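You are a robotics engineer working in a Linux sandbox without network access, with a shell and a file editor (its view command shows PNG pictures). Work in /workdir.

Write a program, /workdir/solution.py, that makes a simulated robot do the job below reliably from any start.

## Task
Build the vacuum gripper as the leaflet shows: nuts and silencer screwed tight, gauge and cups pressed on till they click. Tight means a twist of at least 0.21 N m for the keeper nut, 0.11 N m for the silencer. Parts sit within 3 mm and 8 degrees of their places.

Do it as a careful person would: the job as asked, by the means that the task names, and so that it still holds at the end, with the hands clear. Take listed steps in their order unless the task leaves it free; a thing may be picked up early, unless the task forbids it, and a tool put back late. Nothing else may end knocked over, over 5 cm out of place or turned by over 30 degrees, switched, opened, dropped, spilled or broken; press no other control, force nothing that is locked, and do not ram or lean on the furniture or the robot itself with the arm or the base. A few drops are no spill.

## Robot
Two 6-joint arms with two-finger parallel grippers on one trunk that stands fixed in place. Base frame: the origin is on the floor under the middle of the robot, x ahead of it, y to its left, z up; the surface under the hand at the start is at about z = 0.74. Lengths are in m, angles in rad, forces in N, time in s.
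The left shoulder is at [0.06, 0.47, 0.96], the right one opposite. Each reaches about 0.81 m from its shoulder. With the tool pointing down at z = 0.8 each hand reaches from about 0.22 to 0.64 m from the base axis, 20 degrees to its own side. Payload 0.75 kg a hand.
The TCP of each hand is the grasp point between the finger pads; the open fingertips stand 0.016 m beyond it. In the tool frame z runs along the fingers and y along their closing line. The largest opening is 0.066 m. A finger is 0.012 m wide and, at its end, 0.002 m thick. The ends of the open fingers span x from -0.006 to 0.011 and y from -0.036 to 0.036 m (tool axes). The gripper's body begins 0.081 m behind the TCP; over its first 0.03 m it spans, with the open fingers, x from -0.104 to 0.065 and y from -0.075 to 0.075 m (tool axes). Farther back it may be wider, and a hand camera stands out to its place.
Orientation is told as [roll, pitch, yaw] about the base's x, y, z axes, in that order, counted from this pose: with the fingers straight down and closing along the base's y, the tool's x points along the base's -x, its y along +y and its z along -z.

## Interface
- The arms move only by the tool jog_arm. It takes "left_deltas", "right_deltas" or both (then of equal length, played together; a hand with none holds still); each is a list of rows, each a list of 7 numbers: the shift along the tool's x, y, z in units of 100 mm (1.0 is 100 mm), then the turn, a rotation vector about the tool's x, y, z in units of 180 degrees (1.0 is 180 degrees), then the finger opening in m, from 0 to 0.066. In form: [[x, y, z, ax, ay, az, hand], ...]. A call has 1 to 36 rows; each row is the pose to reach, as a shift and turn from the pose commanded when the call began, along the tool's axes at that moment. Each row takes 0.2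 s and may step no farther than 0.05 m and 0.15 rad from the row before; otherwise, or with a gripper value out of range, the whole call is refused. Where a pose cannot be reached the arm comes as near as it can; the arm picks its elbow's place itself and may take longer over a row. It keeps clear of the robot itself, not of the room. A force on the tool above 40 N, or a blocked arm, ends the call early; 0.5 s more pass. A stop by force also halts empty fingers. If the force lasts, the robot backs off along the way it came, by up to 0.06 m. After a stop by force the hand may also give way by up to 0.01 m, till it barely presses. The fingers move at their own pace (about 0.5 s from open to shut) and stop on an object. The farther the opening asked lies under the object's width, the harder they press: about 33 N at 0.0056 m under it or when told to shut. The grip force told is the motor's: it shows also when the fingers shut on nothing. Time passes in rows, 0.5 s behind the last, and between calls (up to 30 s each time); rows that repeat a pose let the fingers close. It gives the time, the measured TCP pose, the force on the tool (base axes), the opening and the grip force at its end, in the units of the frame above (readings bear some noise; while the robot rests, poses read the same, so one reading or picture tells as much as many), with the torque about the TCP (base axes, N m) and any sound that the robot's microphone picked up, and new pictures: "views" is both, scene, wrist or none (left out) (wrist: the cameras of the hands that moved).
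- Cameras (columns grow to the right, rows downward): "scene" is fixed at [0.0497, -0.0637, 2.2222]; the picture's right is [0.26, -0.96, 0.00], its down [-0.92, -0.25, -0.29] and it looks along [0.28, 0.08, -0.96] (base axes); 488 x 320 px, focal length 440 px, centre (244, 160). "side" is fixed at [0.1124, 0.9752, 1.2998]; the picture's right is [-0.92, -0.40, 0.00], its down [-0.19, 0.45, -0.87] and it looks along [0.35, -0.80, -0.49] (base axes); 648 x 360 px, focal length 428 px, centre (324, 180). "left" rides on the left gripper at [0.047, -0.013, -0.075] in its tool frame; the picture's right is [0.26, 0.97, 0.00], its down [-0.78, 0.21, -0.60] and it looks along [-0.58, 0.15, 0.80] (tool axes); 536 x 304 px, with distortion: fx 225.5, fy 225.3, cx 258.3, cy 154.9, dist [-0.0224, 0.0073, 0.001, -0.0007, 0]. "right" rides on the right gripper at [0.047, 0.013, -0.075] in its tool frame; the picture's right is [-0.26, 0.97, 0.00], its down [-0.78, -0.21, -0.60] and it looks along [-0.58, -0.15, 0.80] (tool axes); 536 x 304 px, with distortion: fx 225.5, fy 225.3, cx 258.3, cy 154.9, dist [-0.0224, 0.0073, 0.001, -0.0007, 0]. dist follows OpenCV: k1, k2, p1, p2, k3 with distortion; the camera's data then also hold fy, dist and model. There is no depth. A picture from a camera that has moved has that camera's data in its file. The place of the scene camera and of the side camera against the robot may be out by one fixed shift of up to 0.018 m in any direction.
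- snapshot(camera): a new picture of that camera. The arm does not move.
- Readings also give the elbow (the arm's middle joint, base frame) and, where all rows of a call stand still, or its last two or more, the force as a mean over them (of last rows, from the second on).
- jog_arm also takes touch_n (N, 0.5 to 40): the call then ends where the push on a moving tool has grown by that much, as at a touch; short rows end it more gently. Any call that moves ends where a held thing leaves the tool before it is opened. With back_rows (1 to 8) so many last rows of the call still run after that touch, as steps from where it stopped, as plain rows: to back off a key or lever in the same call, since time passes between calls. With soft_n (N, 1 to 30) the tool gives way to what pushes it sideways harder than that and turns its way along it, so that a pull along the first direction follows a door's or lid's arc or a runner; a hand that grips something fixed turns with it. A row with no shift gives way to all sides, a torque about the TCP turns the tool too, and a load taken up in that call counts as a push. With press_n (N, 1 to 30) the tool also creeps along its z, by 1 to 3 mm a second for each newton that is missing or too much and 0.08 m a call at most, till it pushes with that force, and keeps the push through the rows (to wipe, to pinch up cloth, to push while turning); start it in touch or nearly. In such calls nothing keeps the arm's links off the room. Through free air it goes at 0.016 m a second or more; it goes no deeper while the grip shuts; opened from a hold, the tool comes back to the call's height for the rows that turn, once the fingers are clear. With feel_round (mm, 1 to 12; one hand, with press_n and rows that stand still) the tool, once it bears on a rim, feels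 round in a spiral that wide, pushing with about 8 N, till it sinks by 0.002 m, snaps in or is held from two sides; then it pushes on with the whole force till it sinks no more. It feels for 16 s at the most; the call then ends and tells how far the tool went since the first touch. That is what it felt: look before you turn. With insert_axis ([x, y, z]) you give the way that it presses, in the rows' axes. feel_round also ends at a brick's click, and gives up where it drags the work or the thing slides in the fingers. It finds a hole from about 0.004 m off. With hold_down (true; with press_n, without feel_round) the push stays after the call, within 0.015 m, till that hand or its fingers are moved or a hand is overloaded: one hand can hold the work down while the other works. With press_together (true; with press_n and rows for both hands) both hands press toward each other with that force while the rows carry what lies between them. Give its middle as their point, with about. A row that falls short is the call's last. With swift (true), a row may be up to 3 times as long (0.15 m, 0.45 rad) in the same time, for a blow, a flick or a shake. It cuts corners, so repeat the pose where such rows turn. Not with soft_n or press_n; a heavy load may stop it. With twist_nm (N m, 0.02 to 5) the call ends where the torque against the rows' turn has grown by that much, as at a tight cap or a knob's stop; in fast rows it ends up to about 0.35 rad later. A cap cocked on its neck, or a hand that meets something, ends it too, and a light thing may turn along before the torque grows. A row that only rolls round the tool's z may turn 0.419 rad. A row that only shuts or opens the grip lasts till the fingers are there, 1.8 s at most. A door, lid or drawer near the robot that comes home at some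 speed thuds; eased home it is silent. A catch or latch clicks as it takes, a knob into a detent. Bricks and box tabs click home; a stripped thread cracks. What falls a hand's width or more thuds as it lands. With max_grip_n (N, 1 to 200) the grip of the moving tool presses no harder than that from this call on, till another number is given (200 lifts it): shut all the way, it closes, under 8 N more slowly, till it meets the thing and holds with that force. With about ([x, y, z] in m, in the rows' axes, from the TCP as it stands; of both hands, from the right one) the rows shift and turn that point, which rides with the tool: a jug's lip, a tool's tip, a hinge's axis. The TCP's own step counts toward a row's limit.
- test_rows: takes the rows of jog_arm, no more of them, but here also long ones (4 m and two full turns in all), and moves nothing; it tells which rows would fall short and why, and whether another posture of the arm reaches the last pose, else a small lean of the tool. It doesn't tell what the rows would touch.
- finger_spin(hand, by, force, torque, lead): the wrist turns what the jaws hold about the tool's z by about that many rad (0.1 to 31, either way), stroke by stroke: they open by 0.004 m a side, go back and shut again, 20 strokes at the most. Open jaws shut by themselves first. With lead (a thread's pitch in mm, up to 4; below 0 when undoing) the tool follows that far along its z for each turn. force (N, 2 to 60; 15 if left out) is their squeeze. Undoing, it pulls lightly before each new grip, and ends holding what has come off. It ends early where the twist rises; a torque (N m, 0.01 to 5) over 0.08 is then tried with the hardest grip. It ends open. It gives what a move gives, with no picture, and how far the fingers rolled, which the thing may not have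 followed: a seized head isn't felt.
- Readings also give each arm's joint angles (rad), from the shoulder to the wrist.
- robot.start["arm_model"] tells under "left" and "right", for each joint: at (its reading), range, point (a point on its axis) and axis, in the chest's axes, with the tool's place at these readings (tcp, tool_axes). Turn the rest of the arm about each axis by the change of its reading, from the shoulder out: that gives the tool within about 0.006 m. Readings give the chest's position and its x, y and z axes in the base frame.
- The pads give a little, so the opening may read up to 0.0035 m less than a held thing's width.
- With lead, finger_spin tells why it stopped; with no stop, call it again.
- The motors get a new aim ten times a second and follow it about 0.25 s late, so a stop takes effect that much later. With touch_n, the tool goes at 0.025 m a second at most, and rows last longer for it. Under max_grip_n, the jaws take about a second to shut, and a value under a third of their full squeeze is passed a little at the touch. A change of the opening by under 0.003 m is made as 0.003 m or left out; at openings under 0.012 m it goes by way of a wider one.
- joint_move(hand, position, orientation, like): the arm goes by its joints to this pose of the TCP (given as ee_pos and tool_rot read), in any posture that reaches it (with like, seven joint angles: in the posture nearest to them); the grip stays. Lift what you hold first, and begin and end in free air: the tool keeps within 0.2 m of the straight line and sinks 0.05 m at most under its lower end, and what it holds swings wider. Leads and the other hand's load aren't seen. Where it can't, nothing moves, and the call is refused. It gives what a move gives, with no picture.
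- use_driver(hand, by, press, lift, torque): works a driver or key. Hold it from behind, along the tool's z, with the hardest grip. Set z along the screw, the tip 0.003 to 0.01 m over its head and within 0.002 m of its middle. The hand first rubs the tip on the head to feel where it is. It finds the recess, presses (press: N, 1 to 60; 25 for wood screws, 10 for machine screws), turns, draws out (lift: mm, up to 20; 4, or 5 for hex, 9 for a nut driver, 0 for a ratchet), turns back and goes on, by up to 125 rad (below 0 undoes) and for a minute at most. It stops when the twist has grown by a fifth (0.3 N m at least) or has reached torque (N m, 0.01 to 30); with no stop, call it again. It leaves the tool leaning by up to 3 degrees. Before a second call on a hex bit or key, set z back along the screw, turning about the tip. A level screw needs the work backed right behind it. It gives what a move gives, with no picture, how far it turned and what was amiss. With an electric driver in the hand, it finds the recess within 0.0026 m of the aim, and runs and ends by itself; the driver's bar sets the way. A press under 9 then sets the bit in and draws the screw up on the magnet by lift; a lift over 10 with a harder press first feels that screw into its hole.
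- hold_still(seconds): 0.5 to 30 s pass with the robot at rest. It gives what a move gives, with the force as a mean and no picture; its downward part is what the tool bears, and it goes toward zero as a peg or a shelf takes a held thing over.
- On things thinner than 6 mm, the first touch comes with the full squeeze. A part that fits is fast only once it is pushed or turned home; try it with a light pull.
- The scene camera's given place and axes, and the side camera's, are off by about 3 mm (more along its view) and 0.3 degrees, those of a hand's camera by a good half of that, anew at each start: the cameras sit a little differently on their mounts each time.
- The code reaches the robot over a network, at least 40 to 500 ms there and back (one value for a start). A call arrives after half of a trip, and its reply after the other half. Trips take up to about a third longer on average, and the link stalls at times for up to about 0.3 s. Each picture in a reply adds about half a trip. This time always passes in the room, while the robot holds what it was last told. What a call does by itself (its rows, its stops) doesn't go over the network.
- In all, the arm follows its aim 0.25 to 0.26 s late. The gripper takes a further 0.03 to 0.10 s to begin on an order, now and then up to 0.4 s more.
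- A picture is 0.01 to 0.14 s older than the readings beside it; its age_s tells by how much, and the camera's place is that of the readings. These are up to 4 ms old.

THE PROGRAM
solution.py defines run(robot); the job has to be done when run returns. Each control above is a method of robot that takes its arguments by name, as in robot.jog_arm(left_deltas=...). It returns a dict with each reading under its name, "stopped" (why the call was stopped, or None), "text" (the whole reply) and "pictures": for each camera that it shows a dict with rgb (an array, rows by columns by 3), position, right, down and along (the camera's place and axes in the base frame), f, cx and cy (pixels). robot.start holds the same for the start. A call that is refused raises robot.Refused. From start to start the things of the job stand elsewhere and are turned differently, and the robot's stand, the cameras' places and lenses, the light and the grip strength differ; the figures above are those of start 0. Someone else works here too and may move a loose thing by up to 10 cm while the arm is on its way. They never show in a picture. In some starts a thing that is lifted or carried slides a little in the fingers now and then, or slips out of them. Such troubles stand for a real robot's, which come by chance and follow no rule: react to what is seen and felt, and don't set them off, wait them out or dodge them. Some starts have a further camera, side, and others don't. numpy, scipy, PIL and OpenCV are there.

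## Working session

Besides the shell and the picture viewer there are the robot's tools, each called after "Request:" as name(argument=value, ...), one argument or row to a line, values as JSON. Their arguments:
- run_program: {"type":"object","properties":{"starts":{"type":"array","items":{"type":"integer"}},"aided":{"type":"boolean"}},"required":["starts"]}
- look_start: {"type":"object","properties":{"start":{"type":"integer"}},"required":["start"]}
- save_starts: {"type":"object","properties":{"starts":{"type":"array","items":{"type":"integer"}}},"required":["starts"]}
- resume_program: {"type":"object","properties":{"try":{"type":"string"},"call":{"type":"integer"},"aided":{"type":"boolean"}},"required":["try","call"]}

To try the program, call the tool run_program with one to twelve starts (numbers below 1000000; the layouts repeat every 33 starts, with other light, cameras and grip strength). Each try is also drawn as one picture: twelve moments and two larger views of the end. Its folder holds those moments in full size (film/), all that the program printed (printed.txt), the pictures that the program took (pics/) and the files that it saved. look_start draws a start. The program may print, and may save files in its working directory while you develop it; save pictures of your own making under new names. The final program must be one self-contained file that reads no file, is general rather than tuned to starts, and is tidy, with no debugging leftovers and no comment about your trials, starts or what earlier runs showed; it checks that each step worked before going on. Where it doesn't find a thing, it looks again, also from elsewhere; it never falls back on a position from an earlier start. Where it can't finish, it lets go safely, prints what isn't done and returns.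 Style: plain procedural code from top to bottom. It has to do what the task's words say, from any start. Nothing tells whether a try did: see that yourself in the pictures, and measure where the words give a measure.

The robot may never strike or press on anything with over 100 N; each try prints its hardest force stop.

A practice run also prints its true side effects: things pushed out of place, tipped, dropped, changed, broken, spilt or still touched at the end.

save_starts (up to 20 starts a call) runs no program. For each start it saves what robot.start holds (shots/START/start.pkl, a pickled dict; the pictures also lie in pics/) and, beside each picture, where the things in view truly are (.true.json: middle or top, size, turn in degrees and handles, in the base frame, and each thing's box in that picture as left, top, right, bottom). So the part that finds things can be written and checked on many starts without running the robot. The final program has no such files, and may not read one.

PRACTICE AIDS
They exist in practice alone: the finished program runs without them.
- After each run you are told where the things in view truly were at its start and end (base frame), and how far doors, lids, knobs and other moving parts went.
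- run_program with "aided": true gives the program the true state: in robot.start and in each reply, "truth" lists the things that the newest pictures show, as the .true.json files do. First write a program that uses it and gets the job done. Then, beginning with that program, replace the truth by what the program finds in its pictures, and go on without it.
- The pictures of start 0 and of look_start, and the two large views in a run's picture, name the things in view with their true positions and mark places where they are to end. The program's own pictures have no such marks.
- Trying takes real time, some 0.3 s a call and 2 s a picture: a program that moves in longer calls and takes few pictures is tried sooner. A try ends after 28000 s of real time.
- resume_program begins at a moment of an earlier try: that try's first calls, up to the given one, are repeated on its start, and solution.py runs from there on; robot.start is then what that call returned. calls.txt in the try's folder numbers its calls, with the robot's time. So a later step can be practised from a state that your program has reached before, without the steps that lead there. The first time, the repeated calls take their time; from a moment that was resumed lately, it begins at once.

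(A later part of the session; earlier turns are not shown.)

```bash
cd /workdir; cat src/c_edges.py src/d_motion.py
```

```text
# ------------------------------------------------- fitting outlines to pictures

def make_view(picture):
    """A picture freed of distortion, with its pinhole matrix."""
    K = np.array([[picture["f"], 0, picture["cx"]], [0, picture.get("fy", picture["f"]), picture["cy"]], [0, 0, 1]])
    rgb = np.ascontiguousarray(picture["rgb"])
    if picture.get("dist") is not None:
        u, v = cv2.initUndistortRectifyMap(K, np.array(picture["dist"], float), None, K, rgb.shape[1::-1], cv2.CV_32F)
        rgb = cv2.remap(rgb, u, v, cv2.INTER_CUBIC, borderMode=cv2.BORDER_REPLICATE)
    free = np.zeros(rgb.shape[:2], np.uint8)
    free[4:-4, 4:-4] = 1
    return {"rgb": rgb.astype(np.float32), "K": K, "free": free, "T": camera_pose(picture)}


def pixels(view, points):
    """Where points given in the camera's frame lie in its picture."""
    K = view["K"]
    return points[..., :2] / np.maximum(points[..., 2:], 0.004) * [K[0, 0], K[1, 1]] + K[:2, 2]


def sample(image, uv):
    uv = np.asarray(uv, np.float32)
    flat = uv.reshape(-1, uv.shape[-2], 2)
    values = cv2.remap(image, flat, None, cv2.INTER_LINEAR, borderMode=cv2.BORDER_REPLICATE)
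    return values.reshape(uv.shape[:-1] + image.shape[2:])


def in_sight(view, points):
    h, w = view["free"].shape
    u, v = np.moveaxis(np.rint(pixels(view, points)), -1, 0)
    return (view["free"][v.clip(0, h - 1).astype(int), u.clip(0, w - 1).astype(int)] > 0) & (points[..., 2] > 0.03)


def mask_hull(view, points, margin):
    hull = cv2.convexHull(np.rint(pixels(view, points)).astype(np.int32))
    cv2.fillConvexPoly(view["free"], hull, 0)
    cv2.polylines(view["free"], [hull], True, 0, 2 * margin)


def behind(points, bodies):
    """Which of the points the bodies, (shape, pose) in the camera's frame, hide."""
    hidden = np.zeros(len(points), bool)
    for shape, T in bodies:
        if len(shape["slices"]) == 0:
            continue
        eye = inverse(T)[:3, 3]
        local = apply(inverse(T), points)
        z, half_x, half_y = shape["slices"].T
        rise = (eye[2] - local[:, 2])[:, None]
        s = (z - local[:, 2:]) / np.where(abs(rise) < 1e-6, 1e-6, rise)
        x = abs(local[:, :1] + s * (eye[0] - local[:, :1]))
        y = abs(local[:, 1:2] + s * (eye[1] - local[:, 1:2]))
        inside = (x < half_x - 0.0004) & (y < half_y - 0.0004) if shape["square"] else np.hypot(x, y) < half_x - 0.0004
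        hidden |= (inside & (s > 0) & (s < 1) & (abs(z - local[:, 2:]) > 0.0004)).any(1)
    return hidden


def shape_edges(shape, eye, step):
    """Rows of (point, direction, way out, contrast) along a shape's edges as seen from eye, in its own frame."""
    parts = [np.zeros((0, 10))]
    lines = list(shape["lines"])
    for z, r, contrast, below, above, marked in shape["rings"]:
        a = np.linspace(0, 2 * math.pi, max(12, int(2 * math.pi * r / step)), endpoint=False)
        c, s, o = np.cos(a), np.sin(a), np.zeros(len(a))
        seen = [n[0] * (eye[0] * c + eye[1] * s - r) + n[1] * (eye[2] - z) > 0 for n in (below, above)]
        shown = seen[0] | seen[1] if marked else seen[0] != seen[1]
        parts.append(np.column_stack([r * c, r * s, z + o, -s, c, o, c, s, o, contrast + o])[shown])
    for z0, r0, z1, r1, contrast in shape["walls"]:
        reach = (r0 + (r1 - r0) / (z1 - z0) * (eye[2] - z0)) / (math.hypot(eye[0], eye[1]) + 1e-9)
        for side in (-1, 1) if abs(reach) < 0.9 else ():
            out = about_z(math.atan2(eye[1], eye[0]) + side * math.acos(reach))[:, 0]
            lines.append((r0 * out + z0 * UP, r1 * out + z1 * UP, out, contrast))
    for a, b, out, contrast in lines:
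        a, b = np.asarray(a, float), np.asarray(b, float)
        n = min(40, max(1, int(np.linalg.norm(b - a) / step)))
        points = a + np.outer((np.arange(n) + 0.5) / n, b - a)
        parts.append(np.column_stack([points, np.tile([*unit(b - a), *out, contrast], (n, 1))]))
    return np.vstack(parts)


def visible_edges(view, model, T, others=()):
    """The model's edge points in sight, with the edges' normals in the picture and their contrasts."""
    bodies = [(shape, T @ local) for shape, local in model]
    rows = []
    for shape, B in bodies:
        edges = shape_edges(shape, inverse(B)[:3, 3], 2.5 * max(B[2, 3], 0.07) / view["K"][0, 0])
        R = B[:3, :3]
        rows.append(np.column_stack([apply(B, edges[:, :3]), edges[:, 3:6] @ R.T, edges[:, 6:9] @ R.T, edges[:, 9]]))
    rows = np.vstack(rows)
    rows = rows[in_sight(view, rows[:, :3])]
    rows = rows[~behind(rows[:, :3], bodies + list(others))]
    points = rows[:, :3]
    uv = pixels(view, points)
    normals = unit((pixels(view, points + 1e-4 * rows[:, 3:6]) - uv)[:, ::-1] * [1, -1])
    normals *= np.where(((pixels(view, points + 1e-4 * rows[:, 6:9]) - uv) * normals).sum(1) < 0, -1, 1)[:, None]
    return points, normals, rows[:, 9]


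def edge_strength(slope, level, contrast):
    """From 0 to 1: how clearly a colour slope is an edge (contrast 1: brighter outside, -1: darker, 0: either)."""
    size = np.where(contrast == 0, np.sqrt((slope ** 2).mean(-1)), np.maximum(0, contrast * slope.mean(-1)))
    size = (size / (1.0 + 0.018 * level)) ** 2
    return size / (1 + size)


def edge_maps(view):
    """Edge strengths for 12 directions of the normal, first for either contrast and then for brighter outside."""
    if "maps" not in view:
        smooth = cv2.GaussianBlur(view["rgb"], (0, 0), 0.9)
        dx, dy = cv2.Sobel(smooth, -1, 1, 0, scale=0.125), cv2.Sobel(smooth, -1, 0, 1, scale=0.125)
        floor = (1.5 + 0.027 * smooth.mean(2)) ** 2 + (dx * dx + dy * dy).mean(2)
        xx, xy, yy = (dx * dx).mean(2) / floor, (dx * dy).mean(2) / floor, (dy * dy).mean(2) / floor
        either, signed = [], []
        for k in range(12):
            c, s = math.cos(k * math.pi / 6), math.sin(k * math.pi / 6)
            either.append((c * c * xx + 2 * c * s * xy + s * s * yy) ** 2 * view["free"] if k < 6 else either[k - 6])
            signed.append(either[k] * (c * dx.mean(2) + s * dy.mean(2) > 0))
        view["maps"] = {0: np.array(either + signed, np.float32)}
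    return view["maps"]


def blurred_maps(view, blur):
    maps = edge_maps(view)
    if blur not in maps:
        kernel = np.ones((blur + 1 | 1, blur + 1 | 1), np.uint8)
        maps[blur] = np.array([cv2.GaussianBlur(cv2.dilate(m, kernel), (0, 0), blur / 2) for m in maps[0]])
    return maps[blur]


def pixel_jacobian(view, points, centre, spread):
    """How each point moves in the picture with each column of spread, a shift and a turn about centre."""
    motion = spread[None, :3] + np.cross(spread[3:].T[None], (points - centre)[:, None]).transpose(0, 2, 1)
    scale = np.array([view["K"][0, 0], view["K"][1, 1]])[None, :, None] / points[:, 2, None, None]
    return scale * (motion[:, :2] - (points[:, :2] / points[:, 2:])[:, :, None] * motion[:, 2:])


def rough_fits(view, model, T, spread, others, count):
    """Up to count likely offsets of the model from T, in units of spread's columns, by drawing ever closer lots."""
    points, normals, contrast = visible_edges(view, model, T, others)
    if len(points) < 8:
        return []
    rng = np.random.default_rng(1)
    pick = rng.permutation(len(points))[:160]
    points, normals, contrast = points[pick], normals[pick], contrast[pick]
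    way = np.rint(np.arctan2(normals[:, 1], normals[:, 0]) * 6 / math.pi + 6 * (contrast < 0)).astype(int) % 12
    layer = way + 12 * (contrast != 0)
    J = pixel_jacobian(view, points, T[:3, 3], spread)
    across = np.einsum("ni,nik->nk", normals, J)
    stiffness = across.T @ across / len(points)
    h, w = view["free"].shape
    lots = rng.normal(size=(2500, spread.shape[1])) * 1.3
    for blur in (4, 2, 0):
        twists = lots @ spread.T
        turned = np.einsum("mij,nj->mni", Rotation.from_rotvec(twists[:, 3:]).as_matrix(), points - T[:3, 3])
        uv = np.rint(pixels(view, turned + T[:3, 3] + twists[:, None, :3]))
        seen = blurred_maps(view, blur)[layer, uv[..., 1].clip(0, h - 1).astype(int), uv[..., 0].clip(0, w - 1).astype(int)]
        order = np.argsort(0.004 * (lots ** 2).sum(1) - seen.mean(1))
        best = []
        for lot in lots[order[:400]]:
            if len(best) < (12 if blur else count) and all((lot - b) @ stiffness @ (lot - b) > 3 + blur for b in best):
                best.append(lot)
        root = np.linalg.cholesky(np.linalg.inv(stiffness * len(lot) / (0.8 * blur + 0.1) ** 2 + 2 * np.eye(len(lot))))
        lots = np.repeat(best, 150, 0) + rng.normal(size=(150 * len(best), len(lot))) @ root.T
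    return best


def nearest_edges(view, uv, normals, contrast, reach):
    """For each point the distance along its normal to the likeliest edge, and that edge's strength."""
    steps = np.arange(-reach - 2, reach + 2.01, 0.5)
    line = uv[:, None] + steps[None, :, None] * normals[:, None]
    along = (normals[:, ::-1] * [1, -1])[:, None]
    profile = sum(sample(view["rgb"], line + k * along) for k in (-1.0, 0.0, 1.0)) / 3
    slope = (2 * (profile[:, 3:-1] - profile[:, 1:-3]) + profile[:, 4:] - profile[:, :-4]) / 4
    steps = steps[2:-2]
    size = np.where(contrast[:, None] == 0, np.sqrt((slope ** 2).mean(2)), contrast[:, None] * slope.mean(2))
    strength = edge_strength(slope, profile[:, 2:-2].mean(2), contrast[:, None])
    peak = np.zeros(size.shape, bool)
    peak[:, 1:-1] = (size[:, 1:-1] >= size[:, :-2]) & (size[:, 1:-1] > size[:, 2:])
    k = np.argmax(peak * strength * np.exp(-0.5 * (steps / (0.7 * reach)) ** 2), 1).clip(1, len(steps) - 2)
    i = np.arange(len(uv))
    a, b, c = size[i, k - 1], size[i, k], size[i, k + 1]
    return steps[k] + 0.25 * ((a - c) / np.minimum(a - 2 * b + c, -1e-6)).clip(-1, 1), strength[i, k] * peak[i, k]


def fine_fit(view, model, T, spread, others, lot):
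    """The model's pose that best joins the picture's edges with the expectation T, with measures of the fit."""
    for reach, slack in ((4, 2.0), (3, 1.2), (2, 0.7), (2, 0.5), (2, 0.5)):
        B = nudged(T, spread @ lot, T[:3, 3])
        points, normals, contrast = visible_edges(view, model, B, others)
        if len(points) < 8:
            return None
        offset, strength = nearest_edges(view, pixels(view, points), normals, contrast, reach)
        full = np.einsum("ni,nik->nk", normals, pixel_jacobian(view, points, B[:3, 3], np.eye(6)))
        J, step = full @ spread, np.zeros(len(lot))
        for _ in range(3):
            miss = offset - J @ step
            weight = strength ** 2 / (1 + (miss / (1.5 * slack)) ** 2) ** 2 / (2 * slack) ** 2
            H = (J.T * weight) @ J + np.eye(len(lot))
            step = np.linalg.solve(H, J.T @ (weight * offset) - lot)
        lot = lot + step
    met = strength * np.exp(-0.5 * (miss / 0.7) ** 2)
    return {"T": nudged(T, spread @ lot, T[:3, 3]), "match": met.mean(), "count": met.sum(), "surprise": lot @ lot,
            "information": (full.T * weight) @ full, "covariance": spread @ np.linalg.solve(H, spread.T)}


def fit(view, model, T, spread, others=(), tries=3):
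    """The best fit of the model near its expected pose T in the camera's frame, or None."""
    lots = [np.zeros(spread.shape[1])] + (rough_fits(view, model, T, spread, others, tries) if tries else [])
    fits = [f for f in (fine_fit(view, model, T, spread, others, lot) for lot in lots) if f]
    return max(fits, key=lambda f: f["count"] * f["match"] ** 0.5 - 0.3 * f["surprise"], default=None)
# ------------------------------------------------------------------- moving

def note_reply(reply):
    for arm in world["arms"]:
        arm["q"] = np.array(reply[arm["name"] + "_joint angles"])[JOINTS]
        arm["opening"] = reply[arm["name"] + "_opening"]
    world["reply"] = reply
    return reply


def send(arm, commands, **options):
    """Commands the joints through these angles, one row each or more where a step is too long."""
    poses, last = [], arm["command"]
    for command in commands:
        shift, angle = apart(forward(arm, last), forward(arm, command))
        n = int(max(shift / 0.042, angle / 0.13)) + 1
        poses += [last + (command - last) * (k + 1) / n for k in range(n)]
        last = command
    for first in range(0, len(poses), 36):
        origin = inverse(forward(arm, arm["command"]))
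        steps = [origin @ forward(arm, q) for q in poses[first:first + 36]]
        rows = [[*map(float, 10 * D[:3, 3]), *map(float, turn_vector(D[:3, :3]) / math.pi), arm["grip"]] for D in steps]
        reply = note_reply(world["robot"].jog_arm(**{arm["name"] + "_deltas": rows}, **options))
        arm["command"] = poses[first:first + 36][-1]
        if reply["stopped"]:
            anchor(arm)
            break
    return reply


def anchor(arm):
    """Sets the command held for the arm by its readings; the hand must be free."""
    arm["command"] = arm["q"] - lag(arm["q"], arm["way"])


def follow(arm, path, free=True, rest=0, **options):
    """Takes the true joint angles along the path, leading each joint by its friction."""
    commands, mark = [], arm["q"] if free else arm["command"] + lag(arm["q"], arm["way"])
    for q in np.array(path) - arm["offsets"]:
        moving = abs(q - mark) > 0.0012
        arm["way"] = np.where(moving, np.sign(q - mark), arm["way"])
        mark = np.where(moving, q, mark)
        commands.append(mark - lag(q, arm["way"]))
    reply = send(arm, commands + commands[-1:] * rest, **options)
    if free:
        anchor(arm)
    return reply


def paced(arm, corners, speed):
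    """Rows along a line of joint angles at speed (m/s), easing in and out."""
    fine = np.vstack([np.linspace(a, b, 12)[1:] for a, b in zip(corners, corners[1:])])
    fine = np.vstack([corners[0], fine])
    poses = [forward(arm, q) for q in fine]
    steps = [max(d / (0.2 * speed), a / min(0.12, 0.8 * speed)) for d, a in map(apart, poses, poses[1:])]
    along = np.concatenate([[0], np.cumsum(steps) + 1e-9 * np.arange(1, len(fine))])
    n = math.ceil(along[-1] + 1)
    pace = np.minimum(np.minimum(np.arange(n) + 1, n - np.arange(n) - 0.4) / 2, 1)
    marks = np.cumsum(pace) / pace.sum() * along[-1]
    return np.column_stack([np.interp(marks, along, column) for column in fine.T])


def move(arm, corners, speed=0.18, **options):
    return follow(arm, paced(arm, [arm["q"] + arm["offsets"], *corners], speed), **options)


def slide(arm, shift, tip, speed=0.03, rest=0, free=True, **options):
    """Shifts the point tip of the tool with no commanded turn, allowing for the play that friction gives each joint."""
    q, command, way = arm["q"] + arm["offsets"], arm["command"], arm["way"]
    origin, aim, play = apply(forward(arm, q), tip), forward(arm, command), 0.9 * friction(q)
    n = int(np.linalg.norm(shift) / (0.2 * speed)) + 1
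    sent, commands = np.zeros(3), []
    for k in range(n):
        goal, best = origin + np.asarray(shift) * (k + 1) / n, None
        for _ in range(25):
            trial = solve(arm, shifted(aim, sent))
            if trial is None:
                break
            change = trial - command + sag(trial) - sag(command)
            taken = np.clip(way + change / play, -1, 1)
            moved = q + change - (taken - way) * play
            miss = goal - apply(forward(arm, moved), tip)
            if best is None or np.linalg.norm(miss) < best[0]:
                best = np.linalg.norm(miss), sent, trial, taken, moved
            if best[0] < 0.00005:
                break
            sent = sent + 0.7 * miss
        if best:
            _, sent, command, way, q = best
        commands.append(command)
    arm["way"] = way
    reply = send(arm, commands + commands[-1:] * rest, **options)
    if free:
        anchor(arm)
    return reply


def loaded(arm, T, wrench, point):
    """The command under which the tool, held at T, bears with this force and torque at point."""
    q = solve(arm, T)
    if q is None:
        return arm["command"]
    return q - arm["offsets"] - lag(q, arm["way"]) + jacobian(arm, q, point).T @ wrench / STIFFNESS


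def set_grip(arm, opening, rows=3, **options):
    arm["grip"] = float(np.clip(opening, 0, OPEN))
    return send(arm, [arm["command"]] * rows, **options)
```

```bash
cd /workdir; cat src/e_calibrate.py src/f_plan.py
```

```text
# ------------------------------- the hands' cameras, and the arms' true places

ARM_DOUBT = np.array([0.02, 0.01, 0.015, 0.055, 0.022, 0.02] + [0.0017] * 3 + [0.0035] * 3)
DOUBT = np.concatenate([[0.012, 0.012, 0.001, 0.005], ARM_DOUBT, ARM_DOUBT])


def spread_about(centre, pivot, shift, angle):
    """Six ways in which a body at centre may be off: by shifts, and by turns about pivot."""
    spread = np.diag([shift] * 3 + [angle] * 3).astype(float)
    spread[:3, 3:] = np.cross(np.eye(3) * angle, centre - pivot).T
    return spread


def square_root(covariance):
    values, vectors = np.linalg.eigh(covariance)
    return vectors * np.sqrt(np.maximum(values, 1e-14))


def look(arm):
    """A picture of the hand's camera with the fingers masked, and the camera's true pose."""
    view = make_view(world["robot"].snapshot(camera=arm["name"])["pictures"][arm["name"]])
    for side in (-1, 1):
        for points in (BLADE, KNUCKLE):
            mask_hull(view, apply(inverse(arm["mount"]), (points + [0, arm["opening"] / 2, 0]) * [1, side, 1]), 3)
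    view.update(T=hand_pose(arm) @ arm["mount"], q=arm["q"].copy(), arm=arm)
    return view


def expectation(arm, q, body):
    """A body's pose in the hand's camera, and how it moves with the arm's twelve errors."""
    tool, axes, points = chain(arm, q + arm["offsets"])
    camera = tool @ arm["mount"]
    back, centre = camera[:3, :3].T, body[:3, 3]
    shifts = np.vstack([np.cross(axes, centre - points), tool[:3, :3].T, np.cross(tool[:3, :3].T, centre - camera[:3, 3])])
    turns = np.vstack([axes, np.zeros((3, 3)), tool[:3, :3].T])
    J = np.zeros((6, len(DOUBT)))
    J[:, arm["slot"]] = -np.vstack([back @ shifts.T, back @ turns.T])
    return inverse(camera) @ body, J, back


def plate_expectation(arm, q):
    T, J, back = expectation(arm, q, world["plate"])
    J[:3, :3], J[3:, 3] = back, back[:, 2]
    return T, J, spread_about(T[:3, 3], np.zeros(3), 0.0004, 0.0016)


def calibrate():
    """Solves for the plate's place, the joints' offsets and the cameras' mounts from all sightings of the plate."""
    for _ in range(3):
        H, g = np.diag(DOUBT ** -2.0), -world["errors"] / DOUBT ** 2
        for arm, q, found in world["sightings"]:
            T, J, noise = plate_expectation(arm, q)
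            miss = np.concatenate([found["T"][:3, 3] - T[:3, 3], turn_vector(found["T"][:3, :3] @ T[:3, :3].T)])
            W = found["information"] @ np.linalg.inv(np.eye(6) + noise @ noise.T @ found["information"])
            if found.setdefault("rounds", 0) > 1:
                W = W / (1 + miss @ W @ miss / 20)
            found["rounds"] += 1
            H, g = H + J.T @ W @ J, g + J.T @ W @ miss
        world["errors"] = errors = world["errors"] + np.linalg.solve(H, g)
        world["plate"] = pose(world["plate guess"] + errors[:3], about_z(errors[3]))
        for arm in world["arms"]:
            own = errors[arm["slot"]]
            arm["offsets"], arm["mount"] = own[:6], nudged(arm["given mount"], own[6:], arm["given mount"][:3, 3])
    world["doubt"] = np.linalg.inv(H)


def sight_plate(view, others=(), tries=2):
    """Fits the plate with what is built on it to a hand's picture, and learns from it; None where it is not seen."""
    arm = view["arm"]
    T, J, noise = plate_expectation(arm, view["q"])
    found = fit(view, world["built"], T, square_root(2 * J @ world["doubt"] @ J.T + 2 * noise @ noise.T), others, tries)
    if not found or found["match"] < 0.5 or found["count"] < 20 or found["surprise"] > 25:
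        return None
    world["sightings"].append((arm, view["q"], found))
    calibrate()
    view["T"] = world["plate"] @ inverse(found["T"])
    return found
# ------------------------------------------------------ keeping the hand clear

GRIP = np.array([0.0025, 0.0, 0.007])
TRAVEL = 0.92
PARK = np.array([-1.2, -0.45, 2.0, 0.0, 1.59, 0.0])
LEANS = np.radians(np.arange(0, 46, 5))


def box_skin(x0, x1, y0, y1, z0, z1):
    """Points about 11 mm apart on a box's sides and front, given in mm."""
    axes = [np.linspace(a, b, int(abs(b - a) / 11) + 2) for a, b in ((x0, x1), (y0, y1), (z0, z1))]
    x, y, z = (grid.ravel() for grid in np.meshgrid(*axes))
    return np.column_stack([x, y, z])[(x == x0) | (x == x1) | (y == y0) | (y == y1) | (z == z1)] / 1000


def finger_skin():
    rings = []
    for z in range(16, -76, -9):
        low, high = np.interp(-z, [-16, 40, 75], [-3, -18, -25]), np.interp(-z, [-16, 40, 60], [8, 24, 34])
        rings.append(box_skin(low, high, 0, np.interp(-z, [-16, 40, 60], [3, 20, 32]), z, z + 1e-3))
    skin = np.vstack(rings)
    return np.unique(skin.round(4), axis=0)


FINGER = finger_skin()
BODY = np.vstack([box_skin(-30, 30, -75, 75, -111, -81), box_skin(-104, -30, -26, 26, -125, -81),
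                  box_skin(30, 65, -28, 28, -100, -72), box_skin(-35, 35, -40, 40, -170, -111)])


def hand_skin(opening):
    finger = FINGER + [0, opening / 2, 0]
    return np.vstack([finger, finger * [1, -1, 1], BODY])


def block(T, half_x, half_y, radius, top):
    """An upright box with rounded corners: its middle, the way it is turned, its half sizes and its top."""
    return [T[0, 3], T[1, 3], *unit(T[:2, 0]), half_x, half_y, radius, top]


def part_blocks(part):
    T, kind = part["T"], part["kind"]
    if T[2, 2] > 0.9:
        return [block(T, 0, half, radius + part["doubt"], T[2, 3] + top) for half, radius, top in kind["steps"]]
    middle, (half, radius, _) = apply(T, UP * kind["height"] / 2), kind["steps"][0]
    return [block(pose(middle), 0, 0, math.hypot(half + radius, kind["height"] / 2) + part["doubt"], middle[2] + radius)]


def blocks(skip=None):
    """All that the hand has to keep clear of, but for the part skip."""
    plate = world["plate"]
    rows = [block(plate, 2, 2, 0, TABLE - 0.002), block(plate, 0.062, 0.145, 0, plate[2, 3]), block(plate, 0.081, 0.167, 0, TABLE + 0.032),
            block(plate @ at_mm(0, -118), 0, 0, 0.0125, plate[2, 3] + 0.0055), block(plate @ at_mm(0, 118), 0, 0, 0.008, plate[2, 3] + 0.013)]
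    rows += [block(plate @ at_mm(x, 0), 0, 0, 0.005, plate[2, 3] + 0.021) for x in (40, -40)] + world["furniture"]
    for part in world["parts"]:
        if part is not skip and part["T"] is not None:
            rows += part_blocks(part)
    return np.array(rows)


def gaps(points, rows):
    """Each point's distance from each block."""
    x, y, c, s, half_x, half_y, radius, top = rows.T
    dx, dy = points[:, :1] - x, points[:, 1:2] - y
    u, v = abs(c * dx + s * dy) - half_x, abs(c * dy - s * dx) - half_y
    side = np.hypot(np.maximum(u, 0), np.maximum(v, 0)) + np.minimum(np.maximum(u, v), 0) - radius
    over = points[:, 2:] - top
    return np.hypot(np.maximum(side, 0), np.maximum(over, 0)) + np.minimum(np.maximum(side, over), 0)


def clearance(T, skin, rows):
    """The least distance of the points skin, carried by T, from the blocks; fingertips may come close to what is under them."""
    points = apply(T, skin)
    rows = rows[gaps(T[None, :3, 3], rows)[0] < 0.24]
    low = points[:, 2] < rows[:, 7].max(initial=0) + 0.05
    if not low.any():
        return 0.05
    leave = 0.008 * np.outer(skin[low, 2] > -0.012, rows[:, 7] < T[2, 3] - 0.008)
    return min(0.05, (gaps(points[low], rows) + leave).min())


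def strain(q):
    """How awkward a posture is; infinite where it is out of bounds."""
    if q is None or not (0.58 < q[2] < 2.8 and 0.3 < q[4] < 2.1 and abs(q[3]) < 1.4 and abs(q[5]) < 2.7 and q[1] < 1.15):
        return math.inf
    return 2 * max(0.0, 1.0 - q[2]) + 0.4 * q[3] ** 2 + 0.05 * q[5] ** 2 + max(0.0, 0.6 - q[4])


def bearing(arm, point):
    return math.atan2(point[1] - arm["shoulder"][1], point[0] - arm["shoulder"][0])


def grips_of(kind, leans=LEANS):
    """The ways in which a part can lie in the hand, as (cost, pose in the tool's frame)."""
    grips = []
    for along in (0.0, -0.02, -0.038) if kind["name"] == "bar" else (0.0,):
        for lean in leans:
            R = hand_axes(math.pi / 2, lean)
            grips.append((lean ** 2 - 25 * along, inverse(pose([0, along, kind["hold"]] - R @ GRIP, R))))
    return grips


def alike(arm, kind, T):
    """The frames that give the same part as T does, with their x level."""
    if kind["name"] == "bar":
        return [T, T @ pose(np.zeros(3), about_z(math.pi))]
    if abs(T[2, 2]) > 0.9:
        upright = np.eye(3) if T[2, 2] > 0 else DOWN
        return [pose(T[:3, 3], about_z(bearing(arm, T[:3, 3]) + a) @ upright) for a in np.radians(np.arange(-210, 31, 10))]
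    x = unit(np.cross(UP, T[:3, 2]))
    return [pose(T[:3, 3], np.column_stack([s * x, np.cross(T[:3, 2], s * x), T[:3, 2]])) for s in (1, -1)]


def stance_cost(arm, T, skin, rows, rise):
    """The cost of bringing the hand down by rise to T."""
    cost = max(strain(solve(arm, T)), strain(solve(arm, shifted(T, rise * UP))))
    gap = clearance(T, skin, rows) if cost < math.inf else 0
    return cost + (0.008 / gap) ** 2 if gap > 0.002 else math.inf


def stances(arm, kind, T, grips, margin, rows, wanted=None, rise=0.05):
    """For each grip that can hold a part at T, by its number, the least cost and the part's frame that goes with it."""
    skin, frames, best = hand_skin(min(OPEN, kind["width"] + margin)), alike(arm, kind, T), {}
    if np.linalg.norm(T[:2, 3] - arm["shoulder"][:2]) > 0.8:
        return best
    for number in range(len(grips)) if wanted is None else wanted:
        tools = [frame @ inverse(grips[number][1]) for frame in frames]
        for least, k in sorted((strain(solve(arm, tool)), k) for k, tool in enumerate(tools) if tool[2, 2] < -0.5):
            if least + 0.1 < best.get(number, (math.inf,))[0]:
                cost = stance_cost(arm, tools[k], skin, rows, rise)
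                if cost < best.get(number, (math.inf,))[0]:
                    best[number] = cost, frames[k]
    return best


def best_carry(arm, grips, gets, puts):
    """The cheapest way to take a part by one of gets and set it down by one of puts."""
    carries = [{"cost": grips[n][0] + gets[n][0] + puts[n][0], "arm": arm, "grip": grips[n][1], "from": gets[n][1], "to": puts[n][1]}
               for n in gets if n in puts]
    return min(carries, key=lambda carry: carry["cost"], default={"cost": math.inf})


def free_spots(part, arms, count):
    """Places on the table, well apart, where the part can stand free and these arms reach it."""
    x, y = np.meshgrid(np.arange(world["table edge"] + 0.04, 0.68, 0.02), np.arange(-0.5, 0.51, 0.02))
    points = np.column_stack([x.ravel(), y.ravel(), np.full(x.size, TABLE + 0.003)])
    half, radius, _ = part["kind"]["steps"].max(0)
    rows, spots = blocks(part)[1:], []
    far = np.max([np.linalg.norm(points[:, :2] - arm["shoulder"][:2], axis=1) for arm in arms], 0)
    for yaw in np.radians([0, 25, -25, 50, -50, 90] if half else [0]):
        way = half * about_z(yaw)[:, 1]
        room = np.min([gaps(points + s * way, rows).min(1) for s in np.linspace(-1, 1, 7 if half else 1)], 0) - radius
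        room = np.minimum(room, points[:, 0] - abs(way[0]) - radius - world["table edge"] + 0.01)
        cost = 0.04 / np.maximum(room, 1e-4) + 25 * np.maximum(0, far - 0.57) + 2 * abs(far - 0.45)
        spots += [(cost[k], pose(points[k] - 0.003 * UP, about_z(yaw))) for k in np.flatnonzero((room > 0.012) & (far < 0.75))]
    chosen = []
    for _, T in sorted(spots, key=lambda spot: spot[0]):
        if len(chosen) < count and all(np.linalg.norm(T[:3, 3] - S[:3, 3]) > 0.045 or abs(T[1, 0] - S[1, 0]) > 0.1 for S in chosen):
            chosen.append(T)
    return chosen


def plan_part(kind, seat):
    """The loose part of this kind that is best brought to seat, and its first carry: to the seat, or to a place on the way."""
    grips, arms = grips_of(kind), world["arms"]
    puts = [stances(arm, kind, seat, grips, 0.008, blocks(), rise=kind["entry"] + 0.025) for arm in arms]
    plans, loose = [], [part for part in world["parts"] if part["kind"] is kind and not part["built"]]
    gets = [[stances(arm, kind, part["T"], grips, 0.02, blocks(part)) for arm in arms] for part in loose]
    for part, own in zip(loose, gets):
        for arm, get, put in zip(arms, own, puts):
            carry = best_carry(arm, grips, get, put)
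            plans.append((carry["cost"], part, dict(carry, final=True)))
    if min(plan[0] for plan in plans) > 3.0:
        least = lambda options: min((cost + grips[n][0] for n, (cost, _) in options.items()), default=math.inf)
        pairs = [(least(get) + least(put), k, i, j) for k, own in enumerate(gets) for i, get in enumerate(own) for j, put in enumerate(puts)]
        for cost, k, i, j in sorted(pairs)[:2]:
            part, rows = loose[k], blocks(loose[k])
            for spot in free_spots(part, [arms[i], arms[j]], 24 if kind["name"] == "bar" else 8) if cost < math.inf else ():
                second = best_carry(arms[j], grips, stances(arms[j], kind, spot, grips, 0.02, rows, puts[j]), puts[j])
                if second["cost"] < math.inf:
                    first = best_carry(arms[i], grips, gets[k][i], stances(arms[i], kind, spot, grips, 0.012, rows, gets[k][i]))
                    plans.append((first["cost"] + second["cost"] + 1.0, part, dict(first, final=False)))
    cost, part, carry = min(plans, key=lambda plan: plan[0])
    return (part, carry) if cost < math.inf else (None, None)


def raised(arm, T, height, back=0.0):
    """Joint angles for T lifted to height, drawn toward the shoulder by back, or by more where reach asks for it."""
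    inward = unit((arm["shoulder"] - T[:3, 3]) * [1, 1, 0])
    for draw in np.arange(back, back + 0.1, 0.005):
        q = solve(arm, shifted(T, draw * inward + UP * max(0.0, height - T[2, 3])))
        if q is not None and q[2] > 0.52:
            return q
    return solve(arm, T)


def travel(arm, goal, **options):
    """Up from where the hand is, across clear of everything, and down to the joint angles goal."""
    here, there, rows = hand_pose(arm), forward(arm, goal), blocks(arm["held"])
    skin = hand_skin(max(arm["grip"], arm["opening"]))[::2]
    if arm["held"]:
        half, radius, _ = arm["held"]["kind"]["steps"].max(0) * 1000
        skin = np.vstack([skin, apply(arm["in hand"], box_skin(-radius, radius, -half - radius, half + radius, -1, 0))])
    routes = []
    for height, back in ((TRAVEL, 0), (TRAVEL, 0.05), (TRAVEL + 0.04, 0.05), (TRAVEL + 0.04, 0.12), (TRAVEL + 0.09, 0.2)):
        corners = [raised(arm, here, TRAVEL), raised(arm, here, height, back), raised(arm, there, height, back), raised(arm, there, TRAVEL)]
        way = np.vstack([np.linspace(a, b, int(abs(a - b).max() / 0.06) + 2) for a, b in zip(corners, corners[1:])])
        ends = min(clearance(forward(arm, q), skin, rows) for q in (way[0], way[-1]))
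        routes.append((min(clearance(forward(arm, q), skin, rows) for q in way), corners))
        if routes[-1][0] > min(0.025, ends - 0.002):
            break
    corners = max(routes, key=lambda route: route[0])[1]
    rising = [raised(arm, here, z) for z in np.arange(here[2, 3] + 0.025, TRAVEL, 0.025)]
    sinking = [raised(arm, there, z) for z in np.arange(there[2, 3] + 0.025, TRAVEL, 0.025)]
    return move(arm, rising + corners + sinking[::-1] + [goal], **options)
```

```bash
cd /workdir; cat src/g_handle.py hooks.py build.py dev.py exp.py
```

```text
# --------------------------------------------------------- taking and placing

def bodies(view, skip=None):
    """The plate and the parts near the camera, which may hide things from it."""
    back = inverse(view["T"])
    near = [part for part in world["parts"] if part["T"] is not None and part is not skip
            and np.linalg.norm(part["T"][:3, 3] - view["T"][:3, 3]) < 0.25]
    return [(PLATE[0][0], back @ world["plate"])] + [(shape, back @ part["T"] @ local) for part in near for shape, local in part["kind"]["model"]]


def spread_in(R, shifts, turns):
    """Ways in which a body may be off along and about the axes R."""
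    spread = np.zeros((6, 6))
    spread[:3, :3], spread[3:, 3:] = R * shifts, R * turns
    return spread[:, np.concatenate([shifts, turns]) > 0]


def sight_part(view, part, doubt):
    """Fits a loose part to a picture near its expected place; gives the fit, with its place under 'place', or None."""
    yaw = 10 * doubt if part["kind"]["name"] == "bar" else 0
    spread = spread_in(view["T"][:3, :3].T, [doubt, doubt, 0.0015], [0.003, 0.003, yaw])
    found = fit(view, part["kind"]["model"], inverse(view["T"]) @ part["T"], spread, bodies(view, part), 4)
    if found:
        found["place"] = view["T"] @ found["T"]
        show(view, [(part["kind"]["model"], found["T"])], "part")  # dev
    return found


def sight_held(view):
    """Fits the held part to the picture, first as it was gripped and then as if it had slid, and notes how it lies."""
    arm = view["arm"]
    back, kind = inverse(arm["mount"]), arm["held"]["kind"]
    T, fits = back @ arm["in hand"], []
    for shift, angle, tries in ((0.0007, 0.005, 0), (0.0025, 0.06, 3)):
        spread = spread_in(back[:3, :3], [shift, 0.0008, shift], [0.004, angle, 0.004])
        spread[:3] += np.cross(spread[3:].T, T[:3, 3] - apply(back, GRIP)).T
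        fits.append(fit(view, kind["model"], T, spread, (), tries))
    firm, slid = fits
    found = slid if slid and (not firm or slid["match"] > firm["match"] + 0.12) else firm
    say("  held", fs(firm), "|", fs(slid), "SLID" * (found is slid), found and change(arm["in hand"], arm["mount"] @ found["T"]), slid and change(arm["in hand"], arm["mount"] @ slid["T"]))  # dev
    if found and found["match"] > 0.45:
        arm["in hand"] = arm["mount"] @ found["T"]
        return found
    return None


def steer(arm, T, tip, slack):
    """Brings the tool's point tip to its place under T, and turns the tool only where it is off by more than slack."""
    here = hand_pose(arm)
    if apart(here, T)[1] > slack and solve(arm, T) is not None:
        return move(arm, [solve(arm, T)], 0.06)
    return slide(arm, apply(T, tip) - apply(here, tip), tip, rest=1)


def make_way(arm):
    for other in world["arms"]:
        if other is not arm and abs(other["q"] - PARK).max() > 0.2:
            travel(other, PARK)


def take(part, carry):
    """Grips a loose part as planned and lifts it."""
    arm, kind, back = carry["arm"], part["kind"], inverse(carry["grip"])
    make_way(arm)
    part["T"], arm["grip"] = carry["from"], min(OPEN, kind["width"] + 0.02)
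    travel(arm, solve(arm, shifted(part["T"] @ back, 0.045 * UP)))
    rise, doubt = 0.045, max(0.006, part["doubt"])
    for _ in range(6):
        found = sight_part(look(arm), part, doubt)
        if found and found["match"] > 0.3:
            part["T"], doubt = found["place"], 0.001
        goal = part["T"] @ back
        miss = apply(goal, GRIP) - apply(hand_pose(arm), GRIP)
        say("take", kind["name"], fs(found), "miss", mm(miss), "turn", mm(apart(hand_pose(arm), goal)[1], 0))  # dev
        if np.linalg.norm(miss) < 0.0013:
            break
        if rise < 0.04 or apart(hand_pose(arm), goal)[1] < 0.05:
            rise = 0.018 if rise > 0.04 else 0.0
        steer(arm, shifted(goal, rise * UP), GRIP, 0.05 if rise > 0.04 else 1)
    set_grip(arm, 0)
    say("closed", mm(arm["opening"]))  # dev
    lies = inverse(hand_pose(arm)) @ part["T"]
    lies[1, 3] = 0
    arm["held"], arm["in hand"], part["T"] = part, lies, None
    slide(arm, 0.03 * UP, GRIP, 0.06)
    sight_held(look(arm))


def held_pose(arm):
    return hand_pose(arm) @ arm["in hand"]


def matched(kind, seat, T):
    """The frame of a part in seat that lies nearest to T."""
    if kind["name"] == "bar":
        return seat
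    return pose(seat[:3, 3], about_z(math.atan2(T[1, 0], T[0, 0])))


def let_go(arm, T, margin):
    """Opens the hand on the part at T and rises from it."""
    part, arm["held"] = arm["held"], None
    part["T"] = T
    set_grip(arm, part["kind"]["width"] + margin)
    anchor(arm)
    slide(arm, 0.03 * UP, GRIP, 0.06)


def set_down(carry):
    """Stands the held part on the table."""
    arm = carry["arm"]
    travel(arm, solve(arm, shifted(carry["to"], 0.02 * UP) @ inverse(arm["in hand"])))
    sight_held(look(arm))
    foot = arm["in hand"][:3, 3]
    slide(arm, carry["to"][:3, 3] + 0.004 * UP - held_pose(arm)[:3, 3], foot)
    slide(arm, (TABLE - 0.003 - held_pose(arm)[2, 3]) * UP, foot, 0.015, rest=1, free=False)
    say("set down", mm(held_pose(arm)[:3, 3]), *forces(arm))  # dev
    part, T = arm["held"], held_pose(arm)
    let_go(arm, pose([*T[:2, 3], TABLE], about_z(math.atan2(T[1, 0], T[0, 0]))), 0.012)
    found = sight_part(look(arm), part, 0.002)
    say("stands", fs(found))  # dev


def offer(arm, seat):
    """Looks at the held part and the plate; gives the part's pose and the pose that it is to have."""
    view, kind = look(arm), arm["held"]["kind"]
    sight_held(view)
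    T = inverse(arm["mount"]) @ arm["in hand"]
    local = inverse(world["plate"]) @ seat
    found = sight_plate(view, [(shape, T @ place) for shape, place in kind["model"]] + bodies(view)[1:])
    show(view, [(kind["model"], T)] + ([(world["built"], found["T"])] if found else []), "offer")  # dev
    seat = held_pose(arm) @ inverse(view["T"] @ T) @ world["plate"] @ local
    T = held_pose(arm)
    goal = pose(seat[:3, 3], seat[:3, :3] @ (np.eye(3) if kind["name"] == "bar" else about_z(math.atan2(*(seat[:3, :3].T @ T[:3, 0])[1::-1]))))
    say("offer", fs(found), "miss", mm(goal[:3, 3] - T[:3, 3]), "turn", mm(turn_vector(goal[:3, :3] @ T[:3, :3].T), 0), truth_of(kind["name"], T[:3, 3]))  # dev
    return T, goal


def line_up(carry):
    """Brings the held part to just above where it enters its seat; gives the tool's pose for the part when home."""
    arm, kind = carry["arm"], carry["arm"]["held"]["kind"]
    local, slack = inverse(world["plate"]) @ carry["to"], 0.012 if kind["name"] == "bar" else 0.035
    rise = 0.028 if kind["name"] == "bar" else 0.018
    travel(arm, solve(arm, shifted(carry["to"], (kind["entry"] + rise) * UP) @ inverse(arm["in hand"])))
    for k in range(9):
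        T, goal = offer(arm, world["plate"] @ local)
        if rise < 0.004 and np.linalg.norm((goal - T)[:2, 3]) < 0.0005:
            break
        turning = rise > 0.01 and k < 3 and apart(T, goal)[1] > slack
        if not turning:
            rise = 0.008 if rise > 0.01 else 0.003
        steer(arm, shifted(goal, (kind["entry"] + rise) * UP) @ inverse(arm["in hand"]), arm["in hand"][:3, 3], 0 if turning else 1)
    return shifted(hand_pose(arm), (goal - T)[:3, 3])


def height_over(arm, home):
    return apply(hand_pose(arm), GRIP)[2] - apply(home, GRIP)[2]


def press(arm, home, force, **options):
    """Bears straight down on the line through the tool's pose home."""
    arm["way"] = np.array([0, 1.0, 0, 0, 0, 0])
    T = shifted(home, (height_over(arm, home) - 0.002) * UP)
    command = loaded(arm, T, np.array([0, 0, -force, 0, 0, 0]), apply(T, GRIP))
    return send(arm, [(arm["command"] + command) / 2, command, command, command], **options)
# development hooks
NAMES={'bronze filter':'filter','cup stem':'stem','keeper bar':'bar','ejector cartridge':'cartridge','bellows cup':'cup','keeper nut':'nut'}
LOG=[];SHOW=[True]
def say(*a):
    if not LOG: LOG.append(open('notes.txt','w'))
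    print('%4.0f #%d'%(world['reply']['time_s'] if 'reply' in world else 0,getattr(world.get('robot'),'n',0)),*a,file=LOG[0]);LOG[0].flush()
def mm(v,d=1): return str(np.round(np.asarray(v)*1000,d).tolist()).replace(', ',' ').replace('.0 ',' ').replace('.0]',']')
def fs(f): return 'none' if not f else 'm%.2f n%.0f s%.0f'%(f['match'],f['count'],f['surprise'])
def change(A,B): return mm(B[:3,3]-A[:3,3])+mm(turn_vector(B[:3,:3]@A[:3,:3].T),0)
def draw(view,items,scale=2,others=(),gamma=0.7):
    im=(255*(view['rgb'].clip(0,255)/255)**gamma).astype(np.uint8)[...,::-1]
    im=cv2.resize(im,None,fx=scale,fy=scale,interpolation=cv2.INTER_CUBIC)
    for model,T in items:
        for u,v in (pixels(view,visible_edges(view,model,T,others)[0])+0.5)*scale-0.5:
            cv2.circle(im,(int(round(u*16)),int(round(v*16))),10,(0,255,255),-1,cv2.LINE_AA,4)
    return im
def show(view,items,name):
    if SHOW[0]: cv2.imwrite('%04d_%s.jpg'%(world['robot'].n,name),draw(view,items),[1,80])
def truth_of(name,p):
    r=getattr(world['robot'],'last',{});T=[t for t in r.get('truth') or [] if NAMES.get(t['name'],t['name'].split()[-1])==name]
    if not T: return ''
    t=min(T,key=lambda t:np.linalg.norm(np.array(t['centre'][:2])-p[:2]));return 'TRUE %s foot %s tilt %s yaw %s'%(mm(t['centre'][:2]),mm(t['foot_top_z'][0]),t['tilt'],t['yaw'])
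def forces(arm):
    r=world['reply'];n=arm['name'];return 'F',np.round(r.get(n+'_mean force') or r[n+'_force'],0).tolist(),'M',r[n+'_ft_torque'],'op',mm(arm['opening']),r['stopped'] or '',*[l for l in r['text'].split('\n') if any(w in l.lower() for w in('sound','click','crack','thud','heard','reach'))]
import glob,sys
def build(dst='/workdir/core.py'):
    s='\n\n'.join(open(f).read().rstrip('\n')+'\n' for f in sorted(glob.glob('/workdir/src/*.py')))
    if dst.endswith('core.py'): s+='\n\n'+open('/workdir/hooks.py').read()
    else: s=''.join(l for l in s.splitlines(True) if not l.rstrip().endswith('# dev'))
    open(dst,'w').write(s)
if __name__=='__main__': build(*sys.argv[1:])
"""development helpers: logging robot, setup"""
from core import *
import core,pickle,time
class Logged:
    def __init__(s,robot): s.r=robot;s.start=robot.start;s.Refused=robot.Refused;s.f=open('log.pkl','wb');s.n=0;s.tag='';s.put('start',{},robot.start)
    def put(s,name,kw,r):
        st={a['name']:{k:np.copy(a[k]) for k in('command','way','offsets','mount')} for a in world.get('arms',[])}
        pickle.dump(dict(n=s.n,call=name,kw=kw,r=r,tag=s.tag,arms=st,plate=world.get('plate')),s.f);s.f.flush();s.n+=1
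    def __getattr__(s,name):
        def call(**kw):
            r=getattr(s.r,name)(**kw);s.put(name,kw,r);s.last=r;return r
        return call
def load(run,s):
    out=[]
    with open(f'/workdir/runs/{run}_start{s}/log.pkl','rb') as f:
        while True:
            try: out.append(pickle.load(f))
            except Exception: return out
PARK=np.array([-1.2,-0.45,2.0,0,1.59,0.0])
def setup(robot,guess):
    R=Logged(robot);world.update(robot=R,arms=[make_arm(h,robot.start) for h in('left','right')],sightings=[],errors=np.zeros(28),doubt=np.diag(DOUBT**2),built=list(PLATE))
    world['plate guess']=np.array([*guess,PLATE_TOP]);world['plate']=pose(world['plate guess'])
    return R,*world['arms']
def okq(a,T,q4=0.35):
    q=solve(a,T)
    return q if q is not None and q[2]>0.6 and q[4]>q4 and abs(q[3])<1.5 and abs(q[5])<2.6 and q[2]<2.9 else None
def head(a,p): return math.atan2(*(p-a['shoulder'])[1::-1])
def aim(a,p,lean0=0.0,dh=0.0):
    for lean in np.arange(lean0,0.9,0.05):
        T=pose(p,hand_axes(head(a,p)+dh,lean))
        if okq(a,T) is not None and okq(a,shifted(T,UP*0.05),0.3) is not None: return T
def goto(a,T,high=0.93,**kw):
    cur=hand_pose(a);c=[]
    for U in(cur,T):
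        for z in(high,high-0.02,high-0.04):
            q=okq(a,shifted(U,UP*max(0,z-U[2,3])),0.15)
            if q is not None: c.append(q);break
    return move(a,c+[solve(a,T)],**kw)
def park(a):
    q=okq(a,shifted(hand_pose(a),UP*max(0,0.95-hand_pose(a)[2,3])),0.1)
    move(a,([q] if q is not None else [])+[PARK],speed=0.2)
def learn(a):
    c=world['plate'][:3,3];s=a['side']
    for d,h,lean,dh in [((-0.02,0.03*s),0.19,0.0,0),((0.0,0.08*s),0.09,0.1,0.9*s),((0,-0.03*s),0.09,0.3,-0.3*s),((-0.01,0.09*s),0.07,-0.1,-0.7*s)]:
        p=c+[*d,h]
        for back in np.arange(0,0.2,0.02):
            pp=p+back*unit((a['shoulder']-p)*[1,1,0]);T=aim(a,pp,lean,dh)
            if T is not None and T[2,2]<-0.9: break
        goto(a,T,0.88);f=sight_plate(look(a),tries=6)
        0 and print(a['name'],f and (round(f['match'],2),round(f['count']),round(f['surprise'],1)),(a['offsets']*1000).round(),(world['plate'][:3,3]*1000).round(1))
GUESS={330:(0.486,0.1),351:(0.48,0.0),282:(0.387,0.0)}
def guess_of(robot): return GUESS[min(GUESS,key=lambda k:abs(k-1000*robot.start['left_ee_pos'][0]))]
"""experiments with aided coarse positions"""
from dev import *
EXTRA={0:[('gauge',0.607,0.19),('silencer',0.357,0.175),('nut',0.585,-0.215)],4:[('gauge',0.375,0.425),('silencer',0.625,0.362)],12:[('gauge',0.35,0.305),('silencer',0.35,0.222),('nut',0.53,-0.172)]}
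def which(robot): return {330:0,351:4,282:12}[min(GUESS,key=lambda k:abs(k-1000*robot.start['left_ee_pos'][0]))]
def begin(robot,s=None):
    import geo
    s=which(robot) if s is None else s
    R,L,Rt=setup(robot,{0:(0.486,0.1),4:(0.48,0.0),12:(0.387,0.0)}[s]);world['parts']=[];world['furniture']=[];world['s']=s
    for t in geo.truth(s): world['parts'].append(dict(kind=KINDS[NAMES[t['name']]],T=pose([*t['centre'][:2],t['foot_top_z'][0]],about_z(math.radians(t['yaw']-90))),doubt=0.003,built=False))
    for k,x,y in EXTRA[s]: world['parts'].append(dict(kind=KINDS[k],T=pose([x,y,TABLE]),doubt=0.006,built=False))
    p=world['plate'][:3,3];world['table edge']=max(0.2,p[0]-0.24)
    world['furniture']=[block(pose(p+[0.08,0.305,0]),0.025,0.10,0,TABLE+0.025),block(pose([0.0,0,0]),0.17,0.6,0,0.83)]+[block(pose(p+[0.2+0.2+0.025*k,0.04,0]),0.2,0.25,0,TABLE+0.045*(k+1)) for k in range(7)]
    return R,L,Rt
def placed(arm,part):
    v=look(arm);f=sight_plate(v,bodies(v)[1:]);S=spread_in(v['T'][:3,:3].T,[0.001,0.001,0.005],[0.02,0.02,0.01*(part['kind']['name']=='bar')])
    g=fit(v,part['kind']['model'],inverse(v['T'])@part['T'],S,bodies(v,part),4)
    if g:
        show(v,[(part['kind']['model'],g['T'])],'placed');W=inverse(world['plate'])@v['T']@g['T'];say('PLACED',part['kind']['name'],fs(f),fs(g),mm(W[:3,3]),mm(W[:2,2],0),truth_of(part['kind']['name'],part['T'][:3,3]))
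def fetch(name,xy):
    kind=KINDS[name]
    for _ in range(3):
        part,carry=plan_part(kind,world['plate']@at_mm(*xy,kind['seat']))
        if not part: say('NO PLAN',name,xy);return None,None
        arm=carry['arm'];G=carry['grip'];say('PLAN',name,xy,arm['name'],carry['final'],round(carry['cost'],2),'lean',round(math.degrees(math.acos(-G[2,2]))),'from',mm(carry['from'][:2,3],0),'to',mm(carry['to'][:2,3],0))
        take(part,carry)
        if carry['final']: return part,carry
        set_down(carry)
    return None,None
def enter(arm,home,to=None):
    kind=arm['held']['kind'];to=kind['entry']-0.003 if to is None else to
    slide(arm,(to-height_over(arm,home))*UP,arm['in hand'][:3,3],0.02,rest=1,free=False);say('entered',mm(height_over(arm,home)),*forces(arm))
def ramp(arm,home,F,floor=-0.008):
    for f in F:
        press(arm,home,f);say('press',f,'h',mm(height_over(arm,home)),'d',change(shifted(home,height_over(arm,home)*UP),hand_pose(arm)),*forces(arm))
        if height_over(arm,home)<floor: break
def unload(arm,home): press(arm,shifted(home,0*UP),-4)
def done(arm,part,carry,margin=0.008):
    part['built']=True;part['doubt']=0;let_go(arm,carry['to'],margin);placed(arm,part)
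def save(tag):
    w={k:v for k,v in world.items() if k not in('robot',)};pickle.dump(w,open('state_%s.pkl'%tag,'wb'));say('SAVED',tag)
def restore(robot,tag):
    import glob
    q=np.array(robot.start['left_joint angles'])[JOINTS],np.array(robot.start['right_joint angles'])[JOINTS]
    W=[pickle.load(open(f,'rb')) for f in glob.glob('/workdir/runs/%s_start*/state_%s.pkl'%tuple(tag.split('/')))]
    w=min(W,key=lambda w:sum(abs(a['q']-x).sum() for a,x in zip(w['arms'],q)));world.update(w);world['robot']=Logged(robot);world['built']=list(PLATE)
    for p in world['parts']: p['kind']=KINDS[p['kind']['name']]
    return world['robot'],*world['arms']
```

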